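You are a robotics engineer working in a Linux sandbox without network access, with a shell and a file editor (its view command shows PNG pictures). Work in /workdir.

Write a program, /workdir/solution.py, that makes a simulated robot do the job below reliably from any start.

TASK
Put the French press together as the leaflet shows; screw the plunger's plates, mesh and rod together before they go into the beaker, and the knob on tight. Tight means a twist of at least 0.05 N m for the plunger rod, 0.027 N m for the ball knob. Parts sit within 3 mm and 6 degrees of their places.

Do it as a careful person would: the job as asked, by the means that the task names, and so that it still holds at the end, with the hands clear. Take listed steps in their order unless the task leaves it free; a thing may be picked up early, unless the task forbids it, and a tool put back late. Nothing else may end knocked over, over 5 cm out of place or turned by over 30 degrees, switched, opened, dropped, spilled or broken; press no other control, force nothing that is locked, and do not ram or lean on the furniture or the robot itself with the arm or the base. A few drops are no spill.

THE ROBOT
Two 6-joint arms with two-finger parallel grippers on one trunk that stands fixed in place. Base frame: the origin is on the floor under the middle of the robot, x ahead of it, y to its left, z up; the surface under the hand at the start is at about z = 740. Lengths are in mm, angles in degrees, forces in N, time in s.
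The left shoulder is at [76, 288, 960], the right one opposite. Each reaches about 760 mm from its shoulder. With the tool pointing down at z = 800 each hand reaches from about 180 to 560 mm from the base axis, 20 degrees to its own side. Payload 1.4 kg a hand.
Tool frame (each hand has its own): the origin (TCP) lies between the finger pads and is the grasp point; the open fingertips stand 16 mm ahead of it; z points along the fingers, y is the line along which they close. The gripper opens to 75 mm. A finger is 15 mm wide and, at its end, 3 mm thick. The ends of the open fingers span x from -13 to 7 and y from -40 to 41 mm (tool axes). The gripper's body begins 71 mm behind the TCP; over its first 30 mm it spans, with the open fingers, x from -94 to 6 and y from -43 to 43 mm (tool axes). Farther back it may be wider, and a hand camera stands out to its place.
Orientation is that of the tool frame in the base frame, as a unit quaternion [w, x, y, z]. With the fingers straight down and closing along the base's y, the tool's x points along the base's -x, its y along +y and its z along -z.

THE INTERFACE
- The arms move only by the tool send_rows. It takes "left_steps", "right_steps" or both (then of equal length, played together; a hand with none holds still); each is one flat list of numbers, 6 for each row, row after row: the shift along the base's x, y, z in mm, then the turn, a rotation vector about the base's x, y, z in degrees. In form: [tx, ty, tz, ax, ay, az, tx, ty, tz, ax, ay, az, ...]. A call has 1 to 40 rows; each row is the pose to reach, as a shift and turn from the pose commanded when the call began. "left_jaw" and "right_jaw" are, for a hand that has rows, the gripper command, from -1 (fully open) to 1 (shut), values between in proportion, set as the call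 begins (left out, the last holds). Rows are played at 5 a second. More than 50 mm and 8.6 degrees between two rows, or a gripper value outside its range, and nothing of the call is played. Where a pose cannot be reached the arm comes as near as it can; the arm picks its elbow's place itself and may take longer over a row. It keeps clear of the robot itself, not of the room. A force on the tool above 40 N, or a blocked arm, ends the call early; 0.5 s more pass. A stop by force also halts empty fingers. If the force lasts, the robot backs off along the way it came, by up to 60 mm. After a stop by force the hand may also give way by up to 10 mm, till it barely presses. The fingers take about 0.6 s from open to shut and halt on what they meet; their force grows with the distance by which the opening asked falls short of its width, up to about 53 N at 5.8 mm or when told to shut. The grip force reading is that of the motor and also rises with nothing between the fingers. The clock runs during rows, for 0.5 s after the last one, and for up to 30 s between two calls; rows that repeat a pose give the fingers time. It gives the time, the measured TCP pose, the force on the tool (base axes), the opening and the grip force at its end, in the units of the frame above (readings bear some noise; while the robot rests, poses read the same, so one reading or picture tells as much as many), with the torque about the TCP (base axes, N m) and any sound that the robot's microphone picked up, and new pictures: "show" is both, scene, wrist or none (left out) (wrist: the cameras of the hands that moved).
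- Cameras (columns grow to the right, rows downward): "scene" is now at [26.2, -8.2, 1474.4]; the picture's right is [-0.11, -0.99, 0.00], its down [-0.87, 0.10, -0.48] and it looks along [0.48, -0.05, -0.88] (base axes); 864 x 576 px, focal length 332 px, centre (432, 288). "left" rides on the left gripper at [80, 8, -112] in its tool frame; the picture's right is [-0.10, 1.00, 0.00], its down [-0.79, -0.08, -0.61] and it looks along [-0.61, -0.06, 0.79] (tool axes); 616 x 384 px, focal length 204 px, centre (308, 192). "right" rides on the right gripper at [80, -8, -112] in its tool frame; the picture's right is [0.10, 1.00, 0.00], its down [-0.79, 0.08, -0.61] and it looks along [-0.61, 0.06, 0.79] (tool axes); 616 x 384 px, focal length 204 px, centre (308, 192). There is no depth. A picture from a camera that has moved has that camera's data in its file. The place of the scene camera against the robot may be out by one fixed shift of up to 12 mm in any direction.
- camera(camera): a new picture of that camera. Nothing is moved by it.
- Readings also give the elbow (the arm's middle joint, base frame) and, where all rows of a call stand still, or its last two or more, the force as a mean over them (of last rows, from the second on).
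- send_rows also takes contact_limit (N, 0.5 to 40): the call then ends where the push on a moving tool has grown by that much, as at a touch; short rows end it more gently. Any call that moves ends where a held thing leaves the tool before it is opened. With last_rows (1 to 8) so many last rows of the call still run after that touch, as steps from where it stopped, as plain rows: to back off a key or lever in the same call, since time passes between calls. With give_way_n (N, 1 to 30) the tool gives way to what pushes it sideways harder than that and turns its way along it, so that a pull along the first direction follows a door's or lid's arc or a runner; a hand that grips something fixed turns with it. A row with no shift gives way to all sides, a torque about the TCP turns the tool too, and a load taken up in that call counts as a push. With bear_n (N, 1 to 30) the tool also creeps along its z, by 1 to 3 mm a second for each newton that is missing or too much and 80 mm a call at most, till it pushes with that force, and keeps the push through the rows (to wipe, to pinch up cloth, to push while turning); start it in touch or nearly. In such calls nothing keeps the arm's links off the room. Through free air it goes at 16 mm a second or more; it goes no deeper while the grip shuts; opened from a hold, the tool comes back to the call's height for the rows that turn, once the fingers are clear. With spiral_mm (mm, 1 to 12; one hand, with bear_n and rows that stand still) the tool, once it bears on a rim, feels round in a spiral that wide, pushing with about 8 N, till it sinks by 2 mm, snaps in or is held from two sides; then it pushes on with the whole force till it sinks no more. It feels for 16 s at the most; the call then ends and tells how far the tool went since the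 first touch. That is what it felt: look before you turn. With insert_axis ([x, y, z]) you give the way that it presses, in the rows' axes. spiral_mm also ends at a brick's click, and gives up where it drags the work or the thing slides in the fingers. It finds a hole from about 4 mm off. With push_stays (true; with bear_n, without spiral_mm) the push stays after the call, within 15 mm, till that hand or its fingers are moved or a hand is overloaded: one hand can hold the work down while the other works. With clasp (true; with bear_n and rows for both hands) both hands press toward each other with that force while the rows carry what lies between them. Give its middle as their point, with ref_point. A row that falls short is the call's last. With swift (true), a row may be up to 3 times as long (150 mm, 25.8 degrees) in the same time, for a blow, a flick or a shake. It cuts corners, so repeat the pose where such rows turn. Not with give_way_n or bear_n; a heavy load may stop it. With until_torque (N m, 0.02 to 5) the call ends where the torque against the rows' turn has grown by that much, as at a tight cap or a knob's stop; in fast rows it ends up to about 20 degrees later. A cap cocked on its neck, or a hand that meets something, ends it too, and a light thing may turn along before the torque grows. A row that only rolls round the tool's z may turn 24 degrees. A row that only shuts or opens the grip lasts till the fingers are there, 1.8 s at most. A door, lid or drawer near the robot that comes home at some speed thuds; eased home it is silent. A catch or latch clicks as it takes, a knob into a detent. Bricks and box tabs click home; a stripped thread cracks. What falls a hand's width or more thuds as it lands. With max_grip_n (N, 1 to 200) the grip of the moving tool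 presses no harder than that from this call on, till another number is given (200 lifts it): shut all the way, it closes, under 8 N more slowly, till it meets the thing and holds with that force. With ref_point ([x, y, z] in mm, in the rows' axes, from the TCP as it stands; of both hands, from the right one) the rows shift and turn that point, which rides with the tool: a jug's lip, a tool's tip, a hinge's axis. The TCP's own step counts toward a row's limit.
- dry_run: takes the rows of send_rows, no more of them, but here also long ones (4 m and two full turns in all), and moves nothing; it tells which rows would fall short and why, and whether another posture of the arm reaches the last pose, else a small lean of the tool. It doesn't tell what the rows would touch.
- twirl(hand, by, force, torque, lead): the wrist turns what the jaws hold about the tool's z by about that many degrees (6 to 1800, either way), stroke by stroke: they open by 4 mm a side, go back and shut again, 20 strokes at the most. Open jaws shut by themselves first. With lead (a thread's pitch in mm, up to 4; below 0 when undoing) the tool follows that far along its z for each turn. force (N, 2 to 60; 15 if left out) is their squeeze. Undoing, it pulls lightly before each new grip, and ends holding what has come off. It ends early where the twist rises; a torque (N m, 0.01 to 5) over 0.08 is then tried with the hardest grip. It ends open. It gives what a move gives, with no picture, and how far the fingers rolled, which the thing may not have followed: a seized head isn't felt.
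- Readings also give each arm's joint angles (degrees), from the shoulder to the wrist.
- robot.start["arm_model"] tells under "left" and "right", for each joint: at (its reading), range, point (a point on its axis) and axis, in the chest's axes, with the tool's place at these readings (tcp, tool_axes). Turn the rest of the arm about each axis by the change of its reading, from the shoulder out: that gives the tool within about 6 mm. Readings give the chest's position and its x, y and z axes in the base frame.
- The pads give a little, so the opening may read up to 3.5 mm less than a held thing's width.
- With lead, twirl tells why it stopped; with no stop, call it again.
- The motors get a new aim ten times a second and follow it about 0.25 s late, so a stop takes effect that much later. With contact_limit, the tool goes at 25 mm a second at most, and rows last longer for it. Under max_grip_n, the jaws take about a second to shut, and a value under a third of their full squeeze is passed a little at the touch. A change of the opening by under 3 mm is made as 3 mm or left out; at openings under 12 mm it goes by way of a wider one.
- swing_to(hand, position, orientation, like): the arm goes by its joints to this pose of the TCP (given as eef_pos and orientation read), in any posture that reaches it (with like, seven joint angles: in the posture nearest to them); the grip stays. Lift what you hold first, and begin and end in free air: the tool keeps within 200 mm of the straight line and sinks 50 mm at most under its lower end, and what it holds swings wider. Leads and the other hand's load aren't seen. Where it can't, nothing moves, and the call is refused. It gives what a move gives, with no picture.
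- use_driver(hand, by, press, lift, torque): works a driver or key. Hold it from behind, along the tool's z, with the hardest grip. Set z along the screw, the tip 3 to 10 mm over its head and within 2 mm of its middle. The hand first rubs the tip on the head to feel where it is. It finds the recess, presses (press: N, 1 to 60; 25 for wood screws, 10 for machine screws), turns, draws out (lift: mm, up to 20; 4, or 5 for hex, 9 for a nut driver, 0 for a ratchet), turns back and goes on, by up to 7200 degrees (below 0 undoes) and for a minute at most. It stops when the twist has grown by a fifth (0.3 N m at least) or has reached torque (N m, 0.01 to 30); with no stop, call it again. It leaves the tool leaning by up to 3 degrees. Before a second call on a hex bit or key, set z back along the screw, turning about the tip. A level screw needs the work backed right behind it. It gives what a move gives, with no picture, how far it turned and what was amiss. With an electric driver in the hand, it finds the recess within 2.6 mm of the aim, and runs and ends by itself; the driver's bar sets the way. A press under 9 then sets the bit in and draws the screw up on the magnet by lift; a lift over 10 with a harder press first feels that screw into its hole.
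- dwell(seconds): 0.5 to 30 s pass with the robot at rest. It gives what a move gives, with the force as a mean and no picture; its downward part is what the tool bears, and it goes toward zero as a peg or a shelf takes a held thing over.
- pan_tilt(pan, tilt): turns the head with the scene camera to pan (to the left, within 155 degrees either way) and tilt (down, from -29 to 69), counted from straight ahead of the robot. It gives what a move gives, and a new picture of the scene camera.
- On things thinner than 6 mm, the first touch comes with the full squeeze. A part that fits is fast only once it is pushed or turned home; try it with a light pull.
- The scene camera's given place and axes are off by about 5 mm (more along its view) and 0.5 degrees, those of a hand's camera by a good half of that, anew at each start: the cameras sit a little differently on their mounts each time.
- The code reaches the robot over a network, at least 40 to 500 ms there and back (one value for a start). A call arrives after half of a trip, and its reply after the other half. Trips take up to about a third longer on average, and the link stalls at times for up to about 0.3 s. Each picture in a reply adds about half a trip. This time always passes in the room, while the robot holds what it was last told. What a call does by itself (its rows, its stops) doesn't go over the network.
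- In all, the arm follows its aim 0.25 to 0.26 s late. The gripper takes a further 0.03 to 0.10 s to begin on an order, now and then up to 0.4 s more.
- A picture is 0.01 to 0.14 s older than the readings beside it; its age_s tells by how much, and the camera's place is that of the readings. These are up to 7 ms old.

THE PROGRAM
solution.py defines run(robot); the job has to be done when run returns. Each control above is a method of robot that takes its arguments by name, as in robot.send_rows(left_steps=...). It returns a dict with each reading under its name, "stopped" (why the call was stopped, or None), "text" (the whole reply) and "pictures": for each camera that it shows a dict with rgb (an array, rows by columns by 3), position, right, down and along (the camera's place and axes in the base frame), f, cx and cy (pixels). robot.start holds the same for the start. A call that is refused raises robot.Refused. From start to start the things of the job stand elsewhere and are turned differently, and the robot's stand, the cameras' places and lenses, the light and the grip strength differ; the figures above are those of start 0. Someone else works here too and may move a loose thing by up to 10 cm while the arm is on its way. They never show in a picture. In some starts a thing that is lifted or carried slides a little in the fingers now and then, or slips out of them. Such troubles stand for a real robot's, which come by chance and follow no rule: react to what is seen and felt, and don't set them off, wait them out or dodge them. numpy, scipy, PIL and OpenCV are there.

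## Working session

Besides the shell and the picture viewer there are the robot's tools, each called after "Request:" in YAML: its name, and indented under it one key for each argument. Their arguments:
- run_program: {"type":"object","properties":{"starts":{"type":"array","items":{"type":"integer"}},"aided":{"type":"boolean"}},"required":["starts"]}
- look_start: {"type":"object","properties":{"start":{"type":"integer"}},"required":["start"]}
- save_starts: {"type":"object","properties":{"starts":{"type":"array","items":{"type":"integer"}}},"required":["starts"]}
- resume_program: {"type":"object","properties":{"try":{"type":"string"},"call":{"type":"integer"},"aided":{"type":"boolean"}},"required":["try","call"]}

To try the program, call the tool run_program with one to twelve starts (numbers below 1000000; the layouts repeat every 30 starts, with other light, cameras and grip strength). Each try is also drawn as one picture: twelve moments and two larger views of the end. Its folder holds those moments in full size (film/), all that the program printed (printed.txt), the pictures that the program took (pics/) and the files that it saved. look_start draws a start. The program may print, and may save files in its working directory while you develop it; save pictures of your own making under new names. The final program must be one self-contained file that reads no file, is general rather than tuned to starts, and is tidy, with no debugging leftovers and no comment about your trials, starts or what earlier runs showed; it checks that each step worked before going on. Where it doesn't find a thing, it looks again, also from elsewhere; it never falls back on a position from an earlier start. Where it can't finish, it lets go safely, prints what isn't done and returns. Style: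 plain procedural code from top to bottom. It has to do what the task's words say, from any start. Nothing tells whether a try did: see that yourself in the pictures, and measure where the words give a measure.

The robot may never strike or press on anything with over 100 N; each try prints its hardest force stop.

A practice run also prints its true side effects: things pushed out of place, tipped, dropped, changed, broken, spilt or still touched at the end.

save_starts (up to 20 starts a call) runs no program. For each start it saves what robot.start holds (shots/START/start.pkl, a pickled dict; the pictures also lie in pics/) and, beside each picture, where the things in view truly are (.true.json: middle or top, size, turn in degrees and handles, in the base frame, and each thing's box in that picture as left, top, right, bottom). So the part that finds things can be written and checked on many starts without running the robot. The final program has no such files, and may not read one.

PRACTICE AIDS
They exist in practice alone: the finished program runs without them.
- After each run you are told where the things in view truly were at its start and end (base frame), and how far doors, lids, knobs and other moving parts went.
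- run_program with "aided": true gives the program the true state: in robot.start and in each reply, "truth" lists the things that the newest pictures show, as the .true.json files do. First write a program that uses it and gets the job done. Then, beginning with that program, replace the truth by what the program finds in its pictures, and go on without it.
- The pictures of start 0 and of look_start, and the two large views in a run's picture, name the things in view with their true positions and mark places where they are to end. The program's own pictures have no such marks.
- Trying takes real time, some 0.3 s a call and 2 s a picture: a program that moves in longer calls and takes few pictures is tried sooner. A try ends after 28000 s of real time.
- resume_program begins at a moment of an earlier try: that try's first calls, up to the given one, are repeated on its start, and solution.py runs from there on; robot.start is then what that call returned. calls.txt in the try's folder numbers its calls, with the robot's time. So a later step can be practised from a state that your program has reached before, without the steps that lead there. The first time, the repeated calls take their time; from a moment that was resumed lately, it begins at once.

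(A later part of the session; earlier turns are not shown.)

```bash
cd /workdir && cat src/50*.py src/60*.py
```

```text
# ---------------------------------------------------------------- moving

def send(arm, path, opening=None, look=False, **options):
    """Send the arm through these joint readings. Gives a view at the end, if asked for."""
    side = arm["side"]
    if opening is not None:
        options[side + "_jaw"] = float(np.clip(1 - opening / 37.5, -1, 1))
    for first in range(0, len(path), 40):
        part, start = path[first:first + 40], chain(arm, arm["aim"])[0]
        goals = [chain(arm, joints)[0] for joints in part]
        rows = [np.r_[goal[:3, 3] - start[:3, 3], turn_of(goal @ inverse(start))] for goal in goals]
        reply = arm["robot"].send_rows(**{side + "_steps": np.round(rows, 3).ravel().tolist()}, **options,
                                       show="wrist" if look and first + 40 >= len(path) else "none")
        take_reading(arm, reply)
        arm["aim"] = arm["joints"] if reply["stopped"] or "out of reach" in reply["text"] else part[-1]
        arm["tight"] = "the torque grew" in (reply["stopped"] or "")
        if reply["stopped"] and not arm["tight"]:
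            raise Mishap(f"the {side} arm was stopped: {reply['stopped']}")
    if look:
        picture = reply.get("pictures", {}).get(side)
        return hand_view(arm, picture) if picture else look_now(arm)


def look_now(arm):
    view = hand_view(arm, arm["robot"].camera(camera=arm["side"])["pictures"][arm["side"]])
    arm["joints"] = view["joints"]
    return view


def aim_pose(arm):
    return true_chain(arm, arm["aim"])[0]


def between(start, goal, step):
    """Poses on the straight way from start to goal, at most step and 7 degrees apart."""
    shift, turn = goal[:3, 3] - start[:3, 3], turn_of(goal @ inverse(start))
    count = int(np.ceil(max(length(shift) / step, length(turn) / 7, 1)))
    return [shifted(turned(start, turn * share, start[:3, 3]), shift * share) for share in np.arange(1, count + 1) / count]


def move(arm, *goals, step=36.0, rest=1, **options):
    """Take the tool along straight lines through these poses, and rest for some rows."""
    path = [arm["aim"]]
    for start, goal in zip([aim_pose(arm), *goals], goals):
        for waypoint in between(start, goal, step):
            joints, miss = solve(arm, waypoint, path[-1])
            if miss > 25:
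                raise Mishap(f"the {arm['side']} hand doesn't reach {np.round(waypoint[:3, 3])}")
            pieces = len(between(chain(arm, path[-1])[0], chain(arm, joints)[0], 42))
            path += list(np.linspace(path[-1], joints, pieces + 1)[1:])
    return send(arm, path[1:] + path[-1:] * rest, **options)


def shift_hand(arm, shift, **options):
    return move(arm, shifted(aim_pose(arm), shift), **options)


def raise_hand(arm, height, **options):
    return move(arm, within_reach(arm, shifted(aim_pose(arm), UP * height), 0), step=10, **options)


def sag(arm):
    """How far the tool is below its aim; less than nothing where it presses on something."""
    return (aim_pose(arm) - tool_pose(arm))[2, 3]


def set_fingers(arm, opening, **options):
    return send(arm, [arm["aim"]] * 3, opening=opening, **options)


def grips(arm, width):
    return -4.5 < arm["opening"] - width < 3


def pressing(arm, joints, force):
    """The aim at which the soft joints stay at these angles and press the tool straight down with this force."""
    tool, points, axes = true_chain(arm, joints)
    return joints + SOFTNESS * np.sum(np.cross(tool[:3, 3] - points, -0.001 * force * UP) * axes, 1)


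def steer(arm, point, target, near):
    """Nudge the tool till this point of it is at target by the readings."""
    for _ in range(4):
        miss = target - carry(tool_pose(arm), point)
        if length(miss * [1, 1, 0.5]) < near:
            return
        miss[2] = max(miss[2], -7 - sag(arm))
        shift_hand(arm, miss * (0.9 if length(miss) > 4 else 0.7), step=10)


def lower(arm, point, target, step, push):
    """Take this point of the tool straight down to target. Tells how far above it something stopped it.

    It stops where the aim has gone push mm farther than the tool; the soft arm then presses with some 0.7 N a mm."""
    pressed = -2.0  # the joints' play, till the tool has begun to sink
    while True:
        miss = target - carry(tool_pose(arm), point)
        if miss[2] > -0.7 or pressed > push:
            return -miss[2]
        drop = min(step, 0.3 - miss[2]) if pressed < 2 else min(step, 3.0)
        shift_hand(arm, [*np.clip(0.7 * miss[:2], -1.5, 1.5), -drop], step=4)
        sunk = (target - carry(tool_pose(arm), point) - miss)[2]
        pressed = drop - sunk + (0 if sunk > 0.7 * drop else pressed)


# ---------------------------------------------------------------- reaching and keeping clear

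def bearing(arm, place):
    """The heading from the shoulder to a place."""
    return heading(np.asarray(place) - arm["shoulder"])


def reaches(arm, goal, spare=8.0):
    """Whether the tool can take this pose, and one a little higher and farther out."""
    toward = bearing(arm, goal[:3, 3])
    joints = np.array([-arm["sign"] * toward, 25, 80, 60, 90, 0])
    joints, miss = solve(arm, shifted(goal, spare * (level(toward) + UP)), joints)
    return miss < 0.1 and np.all(np.abs(joints[:, None] - arm["limits"]) > 2)


def within_reach(arm, goal, spare=8.0):
    """This pose of the tool, pitched away from the shoulder as far as it takes to reach it."""
    for pitch in range(0, 57, 3):
        pitched = turned(goal, -pitch * level(bearing(arm, goal[:3, 3]) + 90), goal[:3, 3])
        if reaches(arm, pitched, spare):
            return pitched
    raise Mishap(f"the {arm['side']} hand doesn't reach {np.round(goal[:3, 3])}")


def facing(arm, place, twist=0.0):
    """The tool's pose at a place, facing away from the shoulder but for a twist."""
    return within_reach(arm, pose(place, tool_axes(bearing(arm, place) + twist)))


def posts_of(part, frame=None):
    """Upright cylinders round a part: rows of x, y, foot, top and radius."""
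    frame, shape = part["pose"] if frame is None else frame, part["shape"]
    rings = [((0, 0, 0), shape["radius"])] + [((60, 0, 0), 20)] * (shape is FRAME)
    return np.array([[*carry(frame, foot), frame[2, 3] + shape["height"], radius] for foot, radius in rings])


def hand_posts(arm, tool, opening):
    """The same round the fingers, the gripper's body and the camera."""
    half, side = opening / 2, 8 * arm["sign"]
    balls = np.array([[0, half + 2, 10, 8], [-8, half + 6, -12, 14], [-12, half + 11, -42, 19], [-45, half + 11, -45, 15],
                      [-5, 52, -66, 14], [-45, 52, -66, 14], [-80, 52, -66, 16], [-80, 18, -66, 16], [-5, 18, -66, 14]])
    balls = np.vstack([balls, balls * [1, -1, 1, 1], [[45, side / 2, -107, 14], [88, side, -118, 24]]])
    centres, radii = carry(tool, balls[:, :3]), balls[:, 3]
    return np.c_[centres[:, :2], centres[:, 2] - radii, centres[:, 2] + radii, radii]


def room(posts, things):
    """The least gap between these cylinders and the things, beside or above them."""
    others = np.vstack([[[0, 0, 0, 0, 0]]] + [posts_of(thing) for thing in things])
    beside = np.linalg.norm(posts[:, None, :2] - others[:, :2], axis=2) - posts[:, None, 4] - others[:, 4]
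    return np.maximum(beside, posts[:, None, 2] - others[:, 3]).min()


def travel(arm, goal, things, **options):
    """Go up, across and down to goal, so that the hand and its load pass over the things."""
    start, load = aim_pose(arm), arm["load"]
    things = [thing for thing in things if not load or thing["stack"] is not load["stack"]]
    opening = max(arm["opening"], options.get("opening", 0))
    for height in np.arange(max(start[2, 3], goal[2, 3]), 1150, 10):
        ends = [shifted(end, UP * (height - end[2, 3])) for end in (start, goal)]
        posts = [hand_posts(arm, tool, opening) for tool in [ends[0], *between(*ends, 12)]]
        for part in load["stack"] if load else []:
            posts += [posts_of(part, tool @ load["in_hand"] @ inverse(load["pose"]) @ part["pose"]) for tool in between(*ends, 12)]
        if room(np.vstack(posts), things) > 14:
            break
    rise = [within_reach(arm, ends[0])] if height > start[2, 3] + 1 else []
    across = [within_reach(arm, ends[1])] if height > goal[2, 3] + 1 else []
    return move(arm, *rise, *across, goal, step=28.0 if load else 36.0, **options)


def park(arm):
    """Bring the empty hand up and out to its own side."""
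    now = aim_pose(arm)
    rise = [facing(arm, [now[0, 3], now[1, 3], 975])] if now[2, 3] < 975 else []
    move(arm, *rise, facing(arm, [270, 470 * arm["sign"], 985]), opening=75)


def clear_away(arm):
    """Park a hand that isn't out at its own side."""
    if tool_pose(arm)[1, 3] * arm["sign"] < 440 or tool_pose(arm)[2, 3] < 950:
        park(arm)

# ---------------------------------------------------------------- the first look round

def table_map(view, height=TABLE + 8):
    """The picture laid out on the table in cells of 2 mm, with the table's own colour as 1."""
    x, y = np.meshgrid(np.arange(120.0, 800, 2), np.arange(-660.0, 560, 2), indexing="ij")
    places = np.stack([x, y, np.full_like(x, height)], -1)
    pixels = project(view, places)
    seen = in_sight(view, places, pixels)
    colours = colours_at(view["image"], pixels)
    brightness = colours.sum(2) * seen
    white = np.median(colours[brightness > np.percentile(brightness[seen], 60)], axis=0)
    return places, colours / white, seen


def find_tray(view, blue):
    """The pose of the blue or the teal tray in a picture, or None."""
    places, colours, seen = table_map(view)
    red, green, azure = np.moveaxis(colours, -1, 0)
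    own = azure if blue else green
    mask = seen & ((own - red) / (own + red + 0.05) > 0.13) & ((azure > 1.1 * green) == blue)
    mask = cv2.morphologyEx(mask.astype(np.uint8), cv2.MORPH_OPEN, np.ones((3, 3), np.uint8))
    count, labels = cv2.connectedComponents(cv2.dilate(mask, np.ones((7, 7), np.uint8)))
    best, best_match = None, 0.55
    for label in range(1, count):
        cells = places[(labels == label) & (mask > 0)][:, :2].astype(np.float32)
        middle, size, angle = cv2.minAreaRect(cells)
        if 140 < min(size) and max(size) < 280:
            play = [30, 30, 30, 8, 8, 8] if "tool" in view else [30, 30, 8, 1, 1, 8]
            frame, match, points = fit(view, TRAY, pose([*middle, TABLE], rotation(UP * angle)), play, windows=(12, 12, 8, 5, 3, 2, 1.5))
            if match > best_match and points > 95:
                best, best_match = frame, match
    return best


def tray_sighting(view, blue, expected):
    """The outline of a tray in a view: points on the tray, their pixels and the edge's normals. None if unseen."""
    seen = find_tray(view, blue)
    if seen is None:
        return None
    seen = seen @ pose(axes=rotation(UP * 90 * round((heading(expected[:2, 0]) - heading(seen[:2, 0])) / 90)))
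    points, directions = edges_of(TRAY, seen, view)
    _, pixels, normals, shown = edge_lines(view, seen, points, directions)
    offsets, plain = nearest_edges(view, pixels, normals, 1.5)
    keep = np.flatnonzero(shown & (plain > 0.5) & (np.abs(offsets) < 0.8))[::3]
    return view, blue, points[keep], (pixels + normals * offsets[:, None])[keep], normals[keep]


def fit_arm(arm, trays):
    """Set the arm's errors so that the trays lie flat and in one place in all its sightings, and its touches are on the table.

    Gives the trays' places."""
    def apply(values):
        arm["offsets"] = values[:6]
        arm["stand"] = shifted(turned(np.eye(4), [0, values[9], 0], np.array([350, 0, 900])), values[6:9])
        return [pose([x, y, TABLE], rotation(UP * yaw)) for x, y, yaw in values[10:].reshape(2, 3)]

    def misses(values):
        places, result = apply(values), [values[:10] / [1.5, 2, 2, 4, 3, 4, 20, 20, 4, 1], (values[10:] - first) / 15]
        result.append([(carry(true_chain(arm, joints)[0], FINGERTIP)[2] - TABLE) / 0.3 for joints in arm["touches"]])
        for view, blue, points, pixels, normals in arm["sightings"]:
            place_view(arm, view)
            result += [np.arcsinh(np.sum((project(view, carry(places[blue], points)) - pixels) * normals, 1)) / 2,
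                       (view["tool"] - chain(arm, view["joints"])[0])[:3, 3] / 12]
        return np.concatenate(result)

    first = np.ravel([[*tray[:2, 3], heading(tray[:2, 0])] for tray in trays])
    return apply(least_squares(misses, np.r_[np.zeros(10), first], method="lm", ftol=1e-4, max_nfev=500).x)


def calibrate(arm, trays):
    """Find the camera's seat and the arm's errors from pictures of the teal and the blue tray.

    Gives the trays' poses as this hand sees them, and the views."""
    own = int(arm["side"] == "left")
    middle = trays[own][:3, 3] + 215 * UP
    stands = [(middle - back * level(bearing(arm, middle) + twist), twist)
              for back, twist in [(130, 0), (105, 35), (105, -35), (-20, 0), (150, 20), (60, -20), (60, 20)]]
    stands.insert(4, (np.array([330, (trays[0][1, 3] + trays[1][1, 3]) / 2, TABLE + 220]), 40 * arm["sign"]))
    sightings, views, best_mount = arm["sightings"], [], 0.0
    for place, twist in stands:
        picture = move(arm, facing(arm, place, twist), rest=2, look=True, opening=75)["picture"]
        mount, match = fit_mount(arm, picture) if best_mount < 0.9 else (None, 0)
        if match > best_mount:
            arm["mount"], best_mount = mount, match
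        views.append(hand_view(arm, picture))
        sightings += filter(None, (tray_sighting(views[-1], blue, trays[blue]) for blue in (0, 1)))
        enough = len(views) >= 5 and sum(sighting[1] == own for sighting in sightings) >= 3 and best_mount > 0.8
        if sightings and (enough or len(views) == 1):
            trays = fit_arm(arm, trays)
        if enough:
            return trays, [place_view(arm, view) for view in views]
    raise Mishap(f"the {arm['side']} hand's camera doesn't see its tray or its fingers well enough")


def touch_table(arm, places, radius, near, things):
    """Feel the table with the shut fingers, about radius from the shoulder at one of these places, and note the readings."""
    costs = np.abs(np.linalg.norm((places - arm["shoulder"])[:, :2], axis=1) - radius) + 0.6 * np.linalg.norm(places - near, axis=1)
    for place in places[np.argsort(costs)[:6000:12]]:
        tool = pose(place + UP * FINGERTIP[2], tool_axes(bearing(arm, place)))
        if room(hand_posts(arm, tool, 0), things) > 25:
            travel(arm, shifted(tool, UP * 22), things, opening=0)
            height = lower(arm, FINGERTIP, place - UP * 16, 4, 4)
            if 2 < height < 30:
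                arm["touches"].append(arm["joints"])
            shift_hand(arm, UP * 35, step=12)
            return


def scene_view(robot, pan=0, tilt=55):
    picture = robot.pan_tilt(pan=pan, tilt=tilt)["pictures"]["scene"]
    return view_of(picture, camera_of(picture))
```

```bash
cd /workdir && cat src/65*.py src/80*.py src/90*.py
```

```text
# ---------------------------------------------------------------- the parts, and where they are

# How freely a part shifts and turns: where it stands, as the fingers shut on it, and once it hangs in them.
STANDING = [20, 20, 0.02, 0.05, 0.05, 5]
GRIPPED = [3, 3, 0.1, 0.3, 0.3, 5]
CARRIED = [0.08, 0.08, 2, 0.7, 0.7, 2]


def new_part(name, shape, floor, plain, grip, depth, width, squeeze, aside=0.0):
    """A part that starts with its foot floor above the table; in a picture at least the share plain of its edges shows.

    It is gripped at the height grip, aside from its axis and depth beyond the TCP, where it has this width."""
    part = dict(name=name, shape=shape, floor=floor, plain=plain, grip=grip, depth=depth, width=width, squeeze=squeeze,
                aside=aside, pose=None, turns=0.0)
    part["stack"] = [part]
    return part


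def spot(part, height):
    return carry(part["pose"], UP * height)


def bodies(parts):
    return [(part["shape"], part["pose"]) for part in parts]


def apart_from(job, *parts):
    """The known parts that are neither these nor joined to them."""
    return [part for part in job["parts"] if part["pose"] is not None and all(part["stack"] is not other["stack"] for other in parts)]


def put_at(part, frame):
    """Note a part's new pose; what is joined to it has gone along."""
    if part["pose"] is not None:
        motion = frame @ inverse(part["pose"])
        for other in part["stack"]:
            other["pose"] = motion @ other["pose"]
    part["pose"] = frame


def covering(part, *others):
    """What may hide some of a part: the things joined to it, and these others with theirs."""
    return bodies([member for group in (part, *others) for member in group["stack"] if member is not part])


def see_standing(view, part, reach, *others):
    """Renew a standing part's pose from a view. Tells whether it is there."""
    frame, match, _ = locate(view, part["shape"], part["pose"], reach, STANDING, covering(part, *others))
    if match > part["plain"]:
        put_at(part, frame)
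    return match > part["plain"]


def hold_at(part, in_hand):
    """Note how a part has come to lie in the hand."""
    part["in_hand"] = part["as_gripped"] = in_hand


def see_held(view, part, *others, play=CARRIED):
    """Renew a held part's pose from a view. Tells whether it shows plainly."""
    put_at(part, view["tool"] @ part["in_hand"])
    frame, match, _ = fit(view, part["shape"], part["pose"], play, covering(part, *others),
                          expected=view["tool"] @ part["as_gripped"], pivot=UP * part["grip"])
    if match > part["plain"]:
        put_at(part, frame)
        part["in_hand"] = inverse(view["tool"]) @ frame
    return match > part["plain"]


def rod_top(view, frame):
    """The height on the rod's axis at which its dark end shows against the bright table; None against a dark ground."""
    heights = np.arange(160.0, 130, -0.5)
    shade = colours_at(view["image"], project(view, carry(frame, heights[:, None] * UP))).mean(1)
    dark = np.flatnonzero(shade < 0.55 * shade[0])
    return heights[dark[0]] if len(dark) and shade[0] > 70 else None


def see_slide(view, part, *others):
    """Note it where a view shows plainly that a held part has slid down or swung in the fingers."""
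    frame, shape, hidden = view["tool"] @ part["in_hand"], part["shape"], covering(part, *others)
    if part["name"] == "rod":
        top = rod_top(view, frame)
        if top is not None and top < part["top"] - 2:
            hold_at(part, part["in_hand"] @ pose(UP * (top - part["top"])))
        return
    _, match, count = fit(view, shape, frame, CARRIED, hidden, pivot=UP * part["grip"])
    if match < part["plain"] + 0.15:
        swing = view["tool"][:3, 1] * np.degrees(3.5 / max(shape["radius"], part["grip"]))
        fits = [fit(view, shape, shifted(turned(frame, swing * k, carry(frame, UP * part["grip"])), -UP * drop), CARRIED, hidden,
                    (3, 2, 1.5), pivot=UP * part["grip"])
                for k in ([0] if shape is KNOB else range(-3, 4)) for drop in (0, 4, 8, 12, 16)]
        other, better, _ = max(fits, key=lambda result: result[1] * (result[2] > 0.7 * count))
        if better > max(match, part["plain"]) + 0.15:
            hold_at(part, inverse(view["tool"]) @ other)


def face_handle(part, views):
    """Turn the frame's pose so that its x points along the handle, whose outline the views show."""
    line = np.vstack([np.linspace(a, b, int(length(b - a) / 4), endpoint=False) for a, b in zip(HANDLE, HANDLE[1:])])
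    directions = unit(np.gradient(line, axis=0))
    frames = [pose(part["pose"][:3, 3], rotation(UP * angle)) for angle in range(0, 360, 4)]
    scores = np.zeros(len(frames))
    for view in views:
        for k, frame in enumerate(frames):
            eye = view["camera"][:3, 3]
            across = 5.5 * unit(np.cross(directions, carry(inverse(frame), eye) - line))
            placed, pixels, normals, seen = edge_lines(view, frame, np.vstack([line + across, line - across]), np.vstack([directions] * 2))
            match = (pixel_values(view["field"], pixels) * (normals[:, 0] - 1j * normals[:, 1]) ** 2).real
            scores[k] += np.sum((match - 0.3) * (seen & ~hides(FRAME, frame, placed, eye)))
    part["pose"] = frames[scores.argmax()]


def find(job, part, views, centre, reach):
    """Search several views for a part that stands within reach of centre. Tells whether it was found."""
    shape, others = part["shape"], apart_from(job, part)
    floor = TABLE + part["floor"] if part["pose"] is None else part["pose"][2, 3]
    tried, best, best_score = [], None, part["plain"] + 0.08
    for view in views:
        candidates = search(view, shape, pose([*centre[:2], floor]), reach, count=16)
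        for candidate in [free for free in candidates if all(length((free - other["pose"])[:2, 3]) > 25 for other in others)][:4]:
            if any(length((candidate - old)[:2, 3]) < 5 for old in tried):
                continue
            tried.append(candidate)
            frames, matches, counts = zip(*[locate(other, shape, candidate, 4, STANDING, bodies(others)) for other in views])
            weights = np.array(counts) / (max(counts) + 1)
            weights = np.minimum(2 * weights, 1) * (np.array(counts) > 12)
            score = weights @ matches / max(weights.sum(), 2)
            if score > best_score:
                best, best_score = frames[np.argmax(weights * matches)], score
    if best is not None:
        put_at(part, best)
        if shape is FRAME:
            face_handle(part, views)
    return best is not None


def look_for(job, arm, part, centre, reach):
    """Look round a place from above, and from more and more sides, till the part is found."""
    views = []
    for back, left, twist in [(90, 0, 25), (90, 0, -25), (150, 0, 0), (20, 0, 0), (70, 110, 0), (70, -110, 0)]:
        toward = bearing(arm, centre)
        place = np.r_[centre[:2], TABLE + 235] - back * level(toward) + left * level(toward + 90)
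        radius = length((place - arm["shoulder"])[:2])
        place += (np.clip(radius, 200, 500) - radius) * level(bearing(arm, place))
        views.append(travel(arm, facing(arm, place, twist), apart_from(job), rest=2, look=True))
        if len(views) >= 2 and find(job, part, views, centre, reach * (1 if len(views) < 5 else 1.7)):
            return
    raise Mishap(f"the {part['name']} is not to be seen")


# ---------------------------------------------------------------- the job

def new_job(robot):
    parts = [new_part("frame", FRAME, 0, 0.33, 89, 5, 5.5, 200, 32.4), new_part("beaker", BEAKER, 4, 0.28, 113, 4, 60, 25),
             new_part("bottom plate", PLATE, 4, 0.55, 5, 10, 50, 30), new_part("mesh", MESH, 16, 0.52, 1, 9, 51.5, 30),
             new_part("spring plate", SPRING, 16, 0.48, 3, 10, 52, 30), new_part("rod", ROD_IN_SOCKET, 4, 0.42, 125, 0, 6, 200),
             new_part("collar", COLLAR, 4, 0.3, 21, 14, 59.5, 25), new_part("lid", LID, 4, 0.48, 12, 14, 59.5, 25),
             new_part("knob", KNOB, 4, 0.48, 12.3, 6, 27.3, 200)]
    return dict(parts=parts, robot=robot, left=new_arm(robot, "left"), right=new_arm(robot, "right"), **{part["name"]: part for part in parts})


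def survey(job):
    """Calibrate both arms and find the trays and all parts."""
    park(job["left"])
    park(job["right"])
    for pan, tilt in [(0, 55), (12, 48), (-12, 62), (0, 40)]:
        scene = job["scene"] = scene_view(job["robot"], pan, tilt)
        job["trays"] = [find_tray(scene, blue) for blue in (0, 1)]
        if all(tray is not None for tray in job["trays"]):
            break
    else:
        raise Mishap("the two trays are not to be seen")
    for side, names in [("left", ["bottom plate", "spring plate", "rod", "mesh"]), ("right", ["lid", "collar", "knob", "beaker"])]:
        arm = job[side]
        job["trays"], views = calibrate(arm, job["trays"])
        centre = job["trays"][side == "left"][:3, 3]
        for name in names:
            if not find(job, job[name], views[:4], centre, 100):
                look_for(job, arm, job[name], centre, 130)
        if side == "left":
            park(arm)
    look_for(job, job["right"], job["frame"], (job["trays"][0] + job["trays"][1])[:3, 3] / 2, 140)
    job["place"] = work_place(job, job["frame"], [job["left"], job["right"]])
    for arm in (job["right"], job["left"]):
        for radius in (455, 300):
            touch_table(arm, free_places(job, 35, 30, 255), radius, job["place"], apart_from(job))
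        fit_arm(arm, job["trays"])
        if arm is job["right"]:
            park(arm)


def free_places(job, from_edge, from_trays, from_robot):
    """The places on the table that keep these distances from its edge, from the trays and from the robot."""
    places, colours, seen = table_map(job["scene"], TABLE)
    _, labels = cv2.connectedComponents((~seen | (colours.mean(2) < 0.5)).astype(np.uint8))
    floor = np.isin(labels, labels[0][labels[0] > 0])
    free = 2 * cv2.distanceTransform(np.pad(~floor, 1).astype(np.uint8), cv2.DIST_L2, 5)[1:-1, 1:-1] > from_edge
    for tray in job["trays"]:
        free &= np.linalg.norm(np.maximum(np.abs(carry(inverse(tray), places)[..., :2]) - 100, 0), axis=2) > from_trays
    return places[free & (places[..., 0] > from_robot)]


def work_place(job, part, arms):
    """The free place on the table for a part that is nearest to the shoulders of these arms."""
    places = free_places(job, 80, 58, 300)
    distances = np.max([np.linalg.norm((places - arm["shoulder"])[:, :2], axis=1) - 17 * arm["sign"] for arm in arms], axis=0)
    for other in apart_from(job, part):
        gaps = np.linalg.norm((places - spot(other, 0))[:, :2], axis=1) - other["shape"]["radius"]
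        distances += 20 * np.maximum(95 - gaps, 0)
    return places[distances.argmin()]


def fetch_frame(job):
    """Stand the frame where both hands can work above it."""
    frame, place = job["frame"], job["place"]
    arm, other = sorted((job["left"], job["right"]), key=lambda arm: (arm["load"] is None, length(spot(frame, 0) - arm["shoulder"])))
    if arm["load"] is None and length((place - spot(frame, 0))[:2]) < 25:
        return
    clear_away(other)
    side = 1 if frame["pose"][:3, 0] @ level(bearing(arm, spot(frame, 0)) + 90) < 0 else -1
    take(job, arm, frame, place + UP * 40, side)
    if not put_down(job, arm, place):
        look_for(job, arm, frame, place, 60)


def seat_beaker(job):
    arm, beaker, frame = job["right"], job["beaker"], job["frame"]
    clear_away(job["left"])
    take(job, arm, beaker, spot(frame, 115))
    yaw = bring(job, arm, 0, frame, 98, 10)
    thread_on(arm, 0, frame, 98, 5, 10, yaw, 5.5)
    set_home(arm, 0, frame, 10, 12, 8)
    join(beaker, frame, 10)
    see_standing(let_go(arm, 50), frame, 6)


def stack_disc(job, disc, guide, mouth, seat):
    """Put the mesh or the spring plate on the bottom plate's stud, which ends mouth above the foot of guide."""
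    arm = job["left"]
    clear_away(job["right"])
    take(job, arm, disc, spot(guide, mouth + 25))
    yaw = bring(job, arm, 0, guide, mouth, seat)
    thread_on(arm, 0, guide, mouth, 6, 12, yaw, 3)
    view = let_go(arm, 50)
    if not sits(view, disc, guide, seat):
        raise Mishap(f"the {disc['name']} doesn't lie on the {guide['name']}")
    join(disc, guide, seat)
    see_standing(view, disc, 5)


def stack_mesh(job):
    stack_disc(job, job["mesh"], job["bottom plate"], 30, 10)


def stack_spring_plate(job):
    stack_disc(job, job["spring plate"], job["mesh"], 20, 2)


def set_rod(job):
    take(job, job["left"], job["rod"], spot(job["spring plate"], 43))
    stand_on_thread(job, job["left"], job["spring plate"], 18, 6)


def screw_rod(job):
    """Run the rod down, then tighten it by its nut, with the hand leaning so that the shaft passes the palm."""
    arm, rod, spring = job["left"], job["rod"], job["spring plate"]
    by_nut = planned_hold(dict(rod, grip=25), -48)
    get_round(job, arm, rod)
    for turns in (6.4, 7.3, 8.4, 10):
        run_down(arm, rod, spring, 6, turns, 200)
        by_shaft, yaws = wrist_sweep(arm, rod)
        yaw = bearing(arm, spot(rod, 0)) + 112
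        wind_to(arm, rod, by_shaft, yaws[0], opening=44)
        see_standing(move(arm, holding(by_nut, yaw, spot(rod, 100)), look=True), spring, 8)
        see_standing(move(arm, holding(by_nut, yaw, spot(rod, 25)), step=10, look=True), spring, 8)
        tight = all([tighten(arm, rod, spring, by_nut, yaw, 14, force, torque) for force, torque in [(15, 0.09), (18, 0.12), (18, 0.13)]])
        move(arm, holding(by_nut, yaw, spot(rod, 100)), holding(by_shaft, yaws[0], spot(rod, 0)), step=12)
        if tight:
            wind_to(arm, rod, by_shaft, yaws[4])
            see_standing(raise_hand(arm, 55, look=True), spring, 16)
            rod.update(shape=PLUNGER, pose=spring["pose"] @ pose(UP * 6), grip=115)
            return
    raise Mishap("the rod doesn't get tight")


def sink_plunger(job):
    arm, rod, frame = job["left"], job["rod"], job["frame"]
    take(job, arm, rod, spot(frame, 168))
    yaw = bring(job, arm, -18, frame, 135, 31)
    thread_on(arm, -18, frame, 135, 17, 24, yaw, 4.5)
    set_home(arm, -18, frame, 13, 10, 10)
    join(rod, frame, 31)
    see_standing(let_go(arm, 62), frame, 16)


def seat_collar(job):
    arm, collar, frame = job["right"], job["collar"], job["frame"]
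    clear_away(job["left"])
    take(job, arm, collar, spot(frame, 200))
    yaw = bring(job, arm, 0, frame, 186, 118.5)
    move(arm, holding(collar["in_hand"], yaw, spot(frame, 145)), step=10)
    thread_on(arm, 0, frame, 135, 5, 10, yaw, 5.5)
    excess = set_home(arm, 0, frame, 118.5, 4, 9)
    put_at(frame, shifted(frame["pose"], UP * np.clip(excess - 0.5, -2, 3.5)))
    view = let_go(arm, 72)
    if not sits(view, collar, frame, 118.5):
        raise Mishap("the collar doesn't sit in the beaker")
    join(collar, frame, 118.5)
    see_standing(view, collar, 5)


def seat_lid(job):
    arm, lid, collar = job["right"], job["lid"], job["collar"]
    take(job, arm, lid, spot(collar, 82))
    yaw = bring(job, arm, 0, collar, 67.5, 18)
    thread_on(arm, 0, collar, 67.5, 6, 12, yaw, 4)
    set_home(arm, 0, collar, 18, 8, 4.5)
    view = let_go(arm, 62)
    if not sits(view, lid, collar, 18):
        raise Mishap("the lid doesn't sit on the collar")
    join(lid, collar, 18)
    see_standing(view, lid, 5)


def set_knob(job):
    take(job, job["right"], job["knob"], spot(job["lid"], 64))
    stand_on_thread(job, job["right"], job["lid"], 49.5, 3.5)


def screw_knob(job):
    arm, knob, lid = job["right"], job["knob"], job["lid"]
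    get_round(job, arm, knob)
    for turns in (6.9, 8, 9, 10):
        run_down(arm, knob, lid, 40, turns, 15)
        hold, yaws = wrist_sweep(arm, knob)
        tight = [tighten(arm, knob, lid, hold, yaws[4] + 14, knob["width"], force, torque) for force, torque in [(15, 0.09), (20, 0.1), (20, 0.04)]]
        if tight[-1]:
            view = raise_hand(arm, 35, look=True)
            if see_standing(view, lid, 8) and sits(view, knob, lid, 40):
                return
            raise Mishap("the knob doesn't sit on the rod")
    raise Mishap("the knob doesn't get tight")


STEPS = [(survey, "finding the parts"), (fetch_frame, "standing the frame within reach"), (seat_beaker, "the beaker in the frame"),
         (stack_mesh, "the mesh on the bottom plate"), (stack_spring_plate, "the spring plate on the mesh"),
         (set_rod, "the rod on the stud"), (screw_rod, "screwing the rod tight"), (sink_plunger, "the plunger in the beaker"),
         (seat_collar, "the collar in the beaker"), (seat_lid, "the lid on the collar"), (set_knob, "the knob on the rod"),
         (screw_knob, "screwing the knob tight")]


def recover(job):
    """After a mishap: take the hands back out of the work, and look for what has slipped out."""
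    for arm in (job["left"], job["right"]):
        load = arm["load"]
        if load and grips(arm, load["width"]):
            while arm["way_back"]:
                move(arm, arm["way_back"].pop(), step=6)
            continue
        arm["load"] = None
        if load:
            put_at(load, pose([*carry(tool_pose(arm), load["in_hand"][:3, 3])[:2], TABLE + load["floor"]]))
        set_fingers(arm, 75)
        if load:
            look_for(job, arm, load, spot(load, 0), 115)
        clear_away(arm)


def finish(job):
    """Stand what the hands hold on the table, and take them clear."""
    for arm in (job["left"], job["right"]):
        if arm["load"]:
            put_down(job, arm, work_place(job, arm["load"], [arm]))
        clear_away(arm)


def succeeds(job, action):
    try:
        action(job)
        return True
    except (Mishap, job["robot"].Refused) as trouble:
        print(trouble)
        return False


def run(robot):
    job = new_job(robot)
    for number, (step, _) in enumerate(STEPS):
        for _ in range(4):
            if succeeds(job, step):
                break
            succeeds(job, recover)
        else:
            succeeds(job, finish)
            print("Not done:", "; ".join(words for _, words in STEPS[number:]))
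            return
    succeeds(job, finish)
    print("The French press is together.")
```

```bash
cd /workdir && cat src/70*.py; cat tools/hooks.py
```

```text
# ---------------------------------------------------------------- taking, aiming and setting down

def planned_hold(part, pitch, side=1):
    """The pose that a part will have in a hand that takes it with this pitch."""
    axes = tool_axes(0, pitch)
    return inverse(pose([0, side * part["aside"], part["grip"]] - axes @ [-7 if part["aside"] else -2, 0, part["depth"]], axes))


def holding(in_hand, yaw, place):
    """The pose of a tool that faces yaw and holds its load upright, with the foot at place."""
    up = in_hand[:3, 2]
    forward = unit(np.cross([0, 1, 0], up))
    axes = rotation(UP * yaw) @ np.array([forward, np.cross(up, forward), up])
    return pose(place - axes @ in_hand[:3, 3], axes)


def best_stance(arm, holds, place, rise, opening, things):
    """Of these holds, the first that reaches from place up by rise, and a yaw at which the hand has room."""
    options = []
    for twist in (0, 15, -15, 30, -30, 45, -45, 60, -60, 80, -80):
        yaw = bearing(arm, place) + twist
        for hold in holds:
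            tool = holding(hold, yaw, place)
            if reaches(arm, shifted(tool, UP * rise)) and reaches(arm, tool):
                gap = room(hand_posts(arm, tool, opening), things)
                if gap > 14:
                    return hold, yaw
                options.append((gap - abs(twist) / 30, hold, yaw))
                break
    if not options or max(option[0] for option in options) < -4:
        raise Mishap(f"the {arm['side']} hand can't get at {np.round(place)}")
    return max(options, key=lambda option: option[0])[1:]


def holds_for(arm, part, highest, side=1):
    """The ways to hold a part, by rising pitch, in which the hand can bring its foot to the place highest."""
    holds = [planned_hold(part, pitch, side) for pitch in range(0, 52, 3)]
    while holds and not reaches(arm, holding(holds[0], bearing(arm, highest), highest)):
        holds.pop(0)
    return holds


def come_down_on(job, arm, part, holds, opening):
    """Bring the open fingers round a part, looking on the way. Tells whether it was where it had been seen."""
    hold, yaw = best_stance(arm, holds, spot(part, 0), 60, opening, apart_from(job, part))
    above = holding(hold, yaw, spot(part, 60))
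    if not see_standing(travel(arm, above, apart_from(job), opening=opening, rest=2, look=True), part, 16):
        return False
    if not see_standing(move(arm, holding(hold, yaw, spot(part, 34 if part["grip"] > 50 else 18)), rest=2, look=True), part, 4):
        return False
    goal = holding(hold, yaw, spot(part, 0))
    shift_hand(arm, goal[:3, 3] - tool_pose(arm)[:3, 3], step=8)
    steer(arm, np.zeros(3), goal[:3, 3], 1.0)
    return see_standing(look_now(arm), part, 3)


def check_load(arm, view, *others):
    """Make sure that the load, which hangs free, is still in the hand, and see how it lies there."""
    load = arm["load"]
    if not grips(arm, load["width"]):
        raise Mishap(f"the {load['name']} has slipped out of the fingers")
    see_slide(view, load, *others)
    see_held(view, load, *others)


def take(job, arm, part, highest, side=1):
    """Grip and lift a part so that its foot can be brought to the place highest, unless the hand has it already."""
    opening = min(75, part["width"] + 32)
    for _ in range(4):
        if arm["load"] is part:
            return
        if come_down_on(job, arm, part, holds_for(arm, part, highest, side), opening):
            view = set_fingers(arm, 0, max_grip_n=part["squeeze"], look=True)
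            if grips(arm, part["width"]):
                arm["load"], arm["way_back"] = part, []
                hold_at(part, inverse(view["tool"]) @ part["pose"])
                see_held(view, part, play=GRIPPED)
                hold_at(part, part["in_hand"])
                if part["name"] == "rod":
                    part.update(top=rod_top(view, part["pose"]) or 155.0, shape=ROD if part["shape"] is ROD_IN_SOCKET else part["shape"])
                shift_hand(arm, UP * 14, step=4)
                check_load(arm, shift_hand(arm, UP * 26, step=10, look=True))
                return
            set_fingers(arm, opening)
        raise_hand(arm, 25)
        look_for(job, arm, part, spot(part, 0), 115)
    raise Mishap(f"the {part['name']} can't be gripped")


def bring(job, arm, tip, guide, mouth, seat):
    """Carry the load to above the part guide, turned so that the hand has room down to where it will sit. Gives that yaw."""
    load = arm["load"]
    for _ in range(3):
        yaw = best_stance(arm, [load["in_hand"]], spot(guide, seat), mouth - tip - seat + 10, 75, apart_from(job, load, guide))[1]
        ahead = within_reach(arm, holding(load["in_hand"], yaw, spot(guide, mouth - tip + 25) + 30 * level(yaw)))
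        view = travel(arm, ahead, apart_from(job), rest=2, look=True)
        check_load(arm, view)
        if see_standing(view, guide, 16, load):
            arm["way_back"] = [holding(load["in_hand"], yaw, spot(guide, mouth - tip + 11))]
            move(arm, *arm["way_back"], step=10)
            return yaw
        look_for(job, arm, guide, spot(guide, 0), 115)
    raise Mishap(f"the {guide['name']} isn't where it was seen")


def align(arm, tip, guide, target):
    """Bring the point at height tip of the load to target, given from the foot of the standing part guide."""
    load = arm["load"]
    for _ in range(5):
        view = look_now(arm)
        check_load(arm, view, guide)
        see_standing(view, guide, 3, load)
        goal = spot(guide, 0) + target
        if lean(load["pose"][:3, 2]) > 1.2:
            move(arm, turned(aim_pose(arm), righting(load["pose"][:3, 2]), spot(load, tip)))
        elif length((goal - spot(load, tip)) * [1, 1, 0.3]) < 0.9:
            return
        steer(arm, carry(load["in_hand"], UP * tip), goal, 0.6)


def feel_down(arm, tip, guide, target, step, push):
    """Lower the load's point at height tip toward target. Gives the height that it gets to; both count from guide's foot."""
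    return target[2] + lower(arm, carry(arm["load"]["in_hand"], UP * tip), spot(guide, 0) + target, step, push)


def thread_on(arm, tip, guide, mouth, least, most, yaw, push):
    """Lower the load's point at height tip through the mouth of guide, by least to most. Tells how deep it went.

    Where it catches, it is tried at the likeliest place beside that is left."""
    load, line = arm["load"], np.arange(-4.8, 4.9, 0.3)
    ahead, left = (cells.ravel() for cells in np.meshgrid(line, line))
    places = np.outer(ahead, level(yaw)) + np.outer(left, level(yaw + 90))
    chance, height = np.exp(-0.5 * (ahead / 2) ** 2 - 0.5 * (left / 1.4) ** 2), mouth + 5
    for _ in range(16):
        beside = places[chance.argmax()]
        align(arm, tip, guide, beside + UP * height)
        depth = mouth - feel_down(arm, tip, guide, beside + UP * (mouth - most), 2.5, push)
        if depth > least and grips(arm, load["width"]):
            return depth
        view = look_now(arm)
        see_held(view, load, guide)
        see_standing(view, guide, 3, load)
        misses = np.linalg.norm((places + spot(guide, 0) - spot(load, tip))[:, :2], axis=1)
        chance *= 1 - 0.9 * np.exp(-(misses / 1.3) ** 4)
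        if depth < -3:
            sight = carry(load["in_hand"], UP * tip) - (arm["mount"] @ arm["given_mount"])[:3, 3]
            hold_at(load, shifted(load["in_hand"], sight * min(-depth - 1, 5) / abs(sight @ load["in_hand"][:3, 2])))
        height = mouth + 5 - max(depth, 0)
        shift_hand(arm, UP * (push + 4), step=5)
    raise Mishap(f"the {load['name']} doesn't go onto the {guide['name']}")


def set_home(arm, tip, guide, seat, step, slack):
    """Lower the load till its point at height tip rests seat above the foot of guide. Tells how much higher it was felt."""
    for beside in [0 * UP] + [1.5 * level(angle) for angle in (0, 180, 90, 270, 45, 225, 135, 315)]:
        if feel_down(arm, tip, guide, beside + UP * (seat + 12), step, 6) < seat + 14:
            excess = feel_down(arm, tip, guide, beside + UP * (seat - 8), 3, 5.5) - seat
            if excess < slack:
                return excess
        shift_hand(arm, UP * 10, step=5)
    raise Mishap(f"the {arm['load']['name']} doesn't go home")


def let_go(arm, rise):
    """Take the push off, open the fingers and rise. Gives a view from there."""
    shift_hand(arm, UP * max(0.0, -sag(arm) - 2))
    set_fingers(arm, min(75, arm["load"]["width"] + 16))
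    arm["load"] = None
    return raise_hand(arm, rise, rest=2, look=True)


def put_down(job, arm, place):
    """Stand the load on the table. Tells whether it is seen there."""
    load = arm["load"]
    lowest = min(load["stack"], key=lambda part: part["pose"][2, 3])
    place = place + UP * length(spot(load, 0) - spot(lowest, 0))
    yaw = best_stance(arm, [load["in_hand"]], place, 30, load["width"] + 16, apart_from(job, load))[1]
    check_load(arm, travel(arm, holding(load["in_hand"], yaw, place + UP * 28), apart_from(job), look=True))
    move(arm, holding(load["in_hand"], yaw, place + UP * 12), step=8)
    lower(arm, load["in_hand"][:3, 3], place - UP * 10, 3, 4)
    put_at(load, pose(place, rotation(UP * heading((tool_pose(arm) @ load["in_hand"])[:2, 0]))))
    return see_standing(let_go(arm, 55), load, 12)


def join(load, guide, seat):
    """Note that the load now sits on guide, with its foot seat above that part's foot."""
    put_at(load, pose(spot(guide, seat), rotation(UP * heading(load["pose"][:2, 0]))))
    stack = guide["stack"] + load["stack"]
    for part in stack:
        part["stack"] = stack


def sits(view, part, guide, seat):
    """Whether a view shows a part upright on guide, with its foot seat above that part's foot, and hiding any holes in it."""
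    put_at(part, pose(spot(guide, seat), rotation(UP * heading(part["pose"][:2, 0]))))
    bare = locate(view, guide["shape"], guide["pose"], 5, STANDING)[1] if guide["shape"]["holes"][0] else 0
    return locate(view, part["shape"], part["pose"], 5, STANDING, covering(part, guide))[1] > max(bare, part["plain"])


# ---------------------------------------------------------------- screwing

def stand_on_thread(job, arm, guide, mouth, play):
    """Stand the load on a thread, into which it sinks by play, and leave the open fingers round it.

    The thread's tip, mouth above the foot of guide, is first felt with the flat beside the load's hole."""
    load = arm["load"]
    yaw = bring(job, arm, 0, guide, mouth, mouth - play - 6)
    for side in (90, -90, 0, 180):
        beside = 5.2 * level(yaw + side)
        align(arm, 0, guide, beside + UP * (mouth + 7))
        felt = feel_down(arm, 0, guide, beside + UP * (mouth - 7), 2, 3)
        move(arm, *arm["way_back"], step=5)
        if felt > mouth - 5:
            if thread_on(arm, 0, guide, felt, 0.55 * play, play + 5, yaw, 3.5) < play + 3.5:
                join(load, guide, mouth - play)
                let_go(arm, 0)
                return
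            break
    raise Mishap(f"the {load['name']} doesn't meet its thread")


def wrist_sweep(arm, part):
    """A hold on a standing part, and the yaws between which the hand can turn it."""
    for half in (100, 90, 80, 65, 50):
        yaws = bearing(arm, spot(part, 0)) + np.linspace(half, -half, 9)
        for pitch in range(0, 22, 3):
            hold = planned_hold(part, pitch)
            if all(reaches(arm, holding(hold, yaw, spot(part, 0)), 4) for yaw in yaws[[4, 0, 8, 2, 6]]):
                return hold, yaws
    raise Mishap(f"the {arm['side']} hand can't turn the {part['name']} there")


def get_round(job, arm, part):
    """Bring the open fingers round a part that is to be screwed, unless they are there."""
    for _ in range(4):
        if length(tool_pose(arm)[:3, 3] - spot(part, part["grip"])) < 20:
            return
        if not come_down_on(job, arm, part, [wrist_sweep(arm, part)[0]], part["width"] + 30):
            raise_hand(arm, 25)
            look_for(job, arm, part, spot(part, 0), 115)
    raise Mishap(f"the fingers don't get round the {part['name']}")


def wind_to(arm, part, hold, yaw, **options):
    """Turn the open fingers round a part till the hand faces yaw."""
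    now = heading(np.cross(aim_pose(arm)[:3, 1], UP))
    return move(arm, *[holding(hold, angle, spot(part, 0)) for angle in np.linspace(now, yaw, int(abs(yaw - now) / 25) + 2)[1:]], **options)


def grip_at(arm, part, guide, hold, yaw, width, squeeze):
    """Wind the open fingers to yaw, centre them on a part that stands on guide, and shut them."""
    if not see_standing(wind_to(arm, part, hold, yaw, rest=2, look=True), guide, 8):
        raise Mishap(f"the {guide['name']} isn't seen under the hand")
    steer(arm, hold[:3, 3], spot(part, 0), 1.0)
    set_fingers(arm, 0, max_grip_n=squeeze)
    if not grips(arm, width):
        raise Mishap(f"the fingers missed the {part['name']}")


def run_down(arm, part, guide, seat, turns, squeeze):
    """With the open fingers round a part, spin it clockwise, stroke by stroke, down a thread of 1 mm pitch toward seat."""
    hold, yaws = wrist_sweep(arm, part)
    while part["turns"] < turns:
        grip_at(arm, part, guide, hold, yaws[0], part["width"], squeeze)
        sunk = carry(tool_pose(arm), hold[:3, 3])[2] - spot(part, 0)[2]
        move(arm, *[holding(hold, yaw, spot(part, sunk - 3)) for yaw in yaws])
        send(arm, [arm["aim"]] * 2, opening=part["width"] + 30)
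        part["turns"] += (yaws[0] - yaws[-1]) / 360
        part["pose"][2, 3] = max(part["pose"][2, 3] - (yaws[0] - yaws[-1]) / 360, spot(guide, seat)[2])


def tighten(arm, part, guide, hold, yaw, width, force, torque):
    """Turn a part a short way while pressing it down, so that friction holds what it is screwed to.

    Tells whether the twist reached torque, or was so great that the holes of guide turned along."""
    grip_at(arm, part, guide, hold, yaw, width, 200)
    path, spin = [arm["aim"]], heading(guide["pose"][:2, 0])
    for angle in range(2, 29, 2):
        path.append(solve(arm, turned(aim_pose(arm), -UP * angle, tool_pose(arm)[:3, 3]), path[-1])[0])
    send(arm, [pressing(arm, path[0], force * min(k / 7, 1)) for k in range(1, 10)])
    send(arm, [pressing(arm, joints, force) for joints in path], until_torque=torque)
    tight = arm["tight"]
    if not tight:
        send(arm, [pressing(arm, path[-1], force * k / 5) for k in range(4, -1, -1)])
    set_fingers(arm, width + 30)
    holes = guide["shape"]["holes"][0]
    if not tight and holes and see_standing(wind_to(arm, part, hold, yaw, rest=2, look=True), guide, 8):
        tight = abs(wrapped(heading(guide["pose"][:2, 0]) - spin, 360 / holes)) > 8
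    return tight

# ================= DEV HOOKS =================
import pickle as _pk, time as _time, traceback as _tb, base64 as _b64, zlib as _zl, sys as _sys
np.set_printoptions(precision=1,suppress=True,linewidth=220)
_LOG=open('log.txt','w'); _D=dict(T={},views=[],calls=0,t=0,last={},snap={}); _JOB={}
_NAMES={'frame':'copper frame','beaker':'glass beaker','mesh':'mesh disc','rod':'plunger rod','collar':'strainer collar','lid':'copper lid','knob':'ball knob'}
_SHAPES={'frame':FRAME,'beaker':BEAKER,'bottom plate':PLATE,'mesh':MESH,'spring plate':SPRING,'rod':ROD,'sock':ROD_IN_SOCKET,'plunger':PLUNGER,'collar':COLLAR,'lid':LID,'knob':KNOB}
def log(*a): print(f"[{_D['calls']} {_D['t']:.0f}]",*[np.round(x,2) if isinstance(x,(float,np.floating)) else x for x in a],file=_LOG,flush=True)
class _P(_pk.Pickler):
    def persistent_id(s,o):
        if isinstance(o,_Wrap): return 'robot'
        if isinstance(o,dict):
            for n,sh in _SHAPES.items():
                if o is sh: return n
            if 'field' in o: return 'view'
def _snap():
    import io
    if _JOB:
        b=io.BytesIO(); _P(b).dump((_JOB['job'],_D['T'])); _D['snap'][_D['calls']]=_zl.compress(b.getvalue())
def restore(robot):
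    import io
    class U(_pk.Unpickler):
        def persistent_load(s,i): return robot if i=='robot' else _SHAPES.get(i)
    job,T=U(io.BytesIO(_zl.decompress(_b64.b64decode(STATE)))).load(); _D['T']={**T,**_D['T']}; _JOB['job']=job; _D['calls']=STATE_CALL
    return job
class _Wrap:
    def __init__(s,r): s._r=r; s.start=r.start; s.Refused=r.Refused; s._t(r.start)
    def _t(s,r):
        for t in r.get('truth') or []: _D['T'][t['name']]=t
        if 't' in r: _D['t']=r['t']; _D['last']=r
    def __getattr__(s,n):
        def f(**k):
            _snap(); r=getattr(s._r,n)(**k); _D['calls']+=1; s._t(r)
            ex=[l for l in r['text'].split('\n') if not l.startswith(('t:','left_','right_','chest','head pan','taken'))and 'joints allow' not in l]
            if ex or r.get('stopped'): log('   >>',n,r.get('stopped'),ex)
            return r
        return f
def truth(n):
    t=_D['T'].get(_NAMES.get(n,n))
    if not t: return ''
    c=np.array([*t['centre'][:2],t['foot_top_z'][0]],float)
    if n=='frame': c-=21*level(t['yaw'])
    return f"{c[0]:.0f} {c[1]:.0f} {c[2]:.0f} t{t.get('tilt')} y{t.get('yaw'):.0f}"
_hand_view=hand_view
def hand_view(arm,picture):
    v=_hand_view(arm,picture); v['id']=len(_D['views'])
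    _D['views'].append(dict(picture={k:x for k,x in picture.items() if k!='rgb'},file='v%d.png'%v['id'],side=arm['side'],camera=v['camera'],tool=v['tool'],opening=v['opening'],joints=v['joints'],call=_D['calls'],T=dict(_D['T']),fits=[],open=_zl.compress(np.packbits(v['open'])),fingers={k:_zl.compress(np.packbits(m)) for k,m in v['fingers'].items()}))
    cv2.imwrite('v%d.png'%v['id'],np.asarray(picture['rgb'])[...,::-1],[cv2.IMWRITE_PNG_COMPRESSION,1])
    return v
_calibrate=calibrate
def calibrate(arm,trays):
    trays,views=_calibrate(arm,trays)
    for v in views: _D['views'][v['id']].update(camera=v['camera'],tool=v['tool'])
    log('cal',arm['side'],arm['offsets'],arm['mount'][:3,3],len(views)); return trays,views
_run=run
def run(robot):
    t0=_time.time()
    try: _run(_Wrap(robot))
    except Exception: log(_tb.format_exc()); print(_tb.format_exc()[-200:])
    finally:
        log('real',_time.time()-t0,'cpu',_time.process_time()); _D.pop('last'); _pk.dump(_D,open('dev.pkl','wb'))
_fit=fit; _FITS=[]
def fit(*a,**k): r=_fit(*a,**k); _FITS.append(r); return r
_locate=locate
def locate(*a,**k): r=_locate(*a,**k); _FITS.append(r); return r
def _seen(fn,held):
    def f(view,part,*a,**k):
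        _FITS.clear(); ok=fn(view,part,*a,**k); fr,m,n=max([f for f in _FITS if f[0] is part['pose'] or np.allclose(f[0],part['pose'])] or _FITS,key=lambda f:f[1])
        if 'id' in view: _D['views'][view['id']]['fits'].append((_NAMES.get(part['name'],part['name']),fr.copy(),held,m,n,bool(ok)))
        log('  v%s'%view.get('id'),'held' if held else 'stand',part['name'],fr[:3,3],'m',m,n,'' if ok else 'NO!',*(('in',part['in_hand'][:3,3],part['in_hand'][:2,2]*57.3,'lean',round(lean(fr[:3,2]),1),'op',view['opening']) if held else ('y',round(heading(fr[:2,0])),'dz',round(_fit(view,part['shape'],fr,[20,20,5,.05,.05,5],covering(part,*a[1:]))[0][2,3]-fr[2,3],1))),'|',truth(part['name']))
        return ok
    return f
see_standing=_seen(see_standing,False); see_held=_seen(see_held,True)
_see_slide=see_slide
def see_slide(view,part,*a):
    b=part['in_hand']; _see_slide(view,part,*a)
    if part['in_hand'] is not b: log('  v%s SLIDE'%view.get('id'),part['name'],b[:3,3],part['in_hand'][:3,3],part['in_hand'][:2,2]*57.3)
_find=find
def find(job,part,views,*a,**k):
    _JOB['job']=job; ok=_find(job,part,views,*a,**k); log('find',part['name'],ok,[v['id'] for v in views],part['pose'][:3,3] if ok else '','|',truth(part['name'])); return ok
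_send=send
def send(arm,*g,**k):
    r=_send(arm,*g,**k)
    if _D.get('verbose'): log('      mv',tool_pose(arm)[:3,3],'lag',(aim_pose(arm)-tool_pose(arm))[:3,3],'F',arm['force'],'op',arm['opening'],_D['last'][arm['side']+'_grasp_force'])
    return r
def _logged(name):
    fn=globals()[name]
    def f(*a,**k):
        try: r=fn(*a,**k)
        except Exception as e:
            if 'parts' in a[0] and len(a)==1: log('!!!',name,repr(e),_tb.format_exc().split('\n')[-7:-2] if not isinstance(e,Mishap) else '')
            raise
        if name=='best_stance': log(name,'pitch',round(lean(-r[0][:3,2])),'twist',round(r[1]-bearing(a[0],a[2])))
        elif name=='fit_arm': log(name,a[0]['offsets'],a[0]['stand'][:3,3],[t[:2,3] for t in r],[round(carry(true_chain(a[0],j)[0],FINGERTIP)[2],1) for j in a[0]['touches']])
        elif name=='touch_table': log(name,carry(true_chain(a[0],a[0]['touches'][-1])[0],FINGERTIP))
        else: log(name.upper() if 'parts' in a[0] and len(a)==1 else name,*[x['name'] for x in a if isinstance(x,dict) and 'name' in x],'' if r is None or isinstance(r,dict) else r,rels() if name in ('grip_at','tighten','screw_rod','screw_knob') else '')
        return r
    globals()[name]=f
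def rels():
    T=_D['T']; y=lambda n:T.get(n,{}).get('yaw',0)
    return f"r-b {wrapped(y('plunger rod')-y('bottom plate')):.0f} k-r {wrapped(y('ball knob')-y('plunger rod')):.0f} | {truth('rod')} | {truth('knob')}"
for _n in ['feel_down','take','best_stance','thread_on','let_go','grip_at','tighten','fit_arm','touch_table','sits','set_home','put_down','recover']+[s.__name__ for s,_ in STEPS]:
    if _n in globals(): _logged(_n)
STEPS=[(globals()[s.__name__],w) for s,w in STEPS]
```

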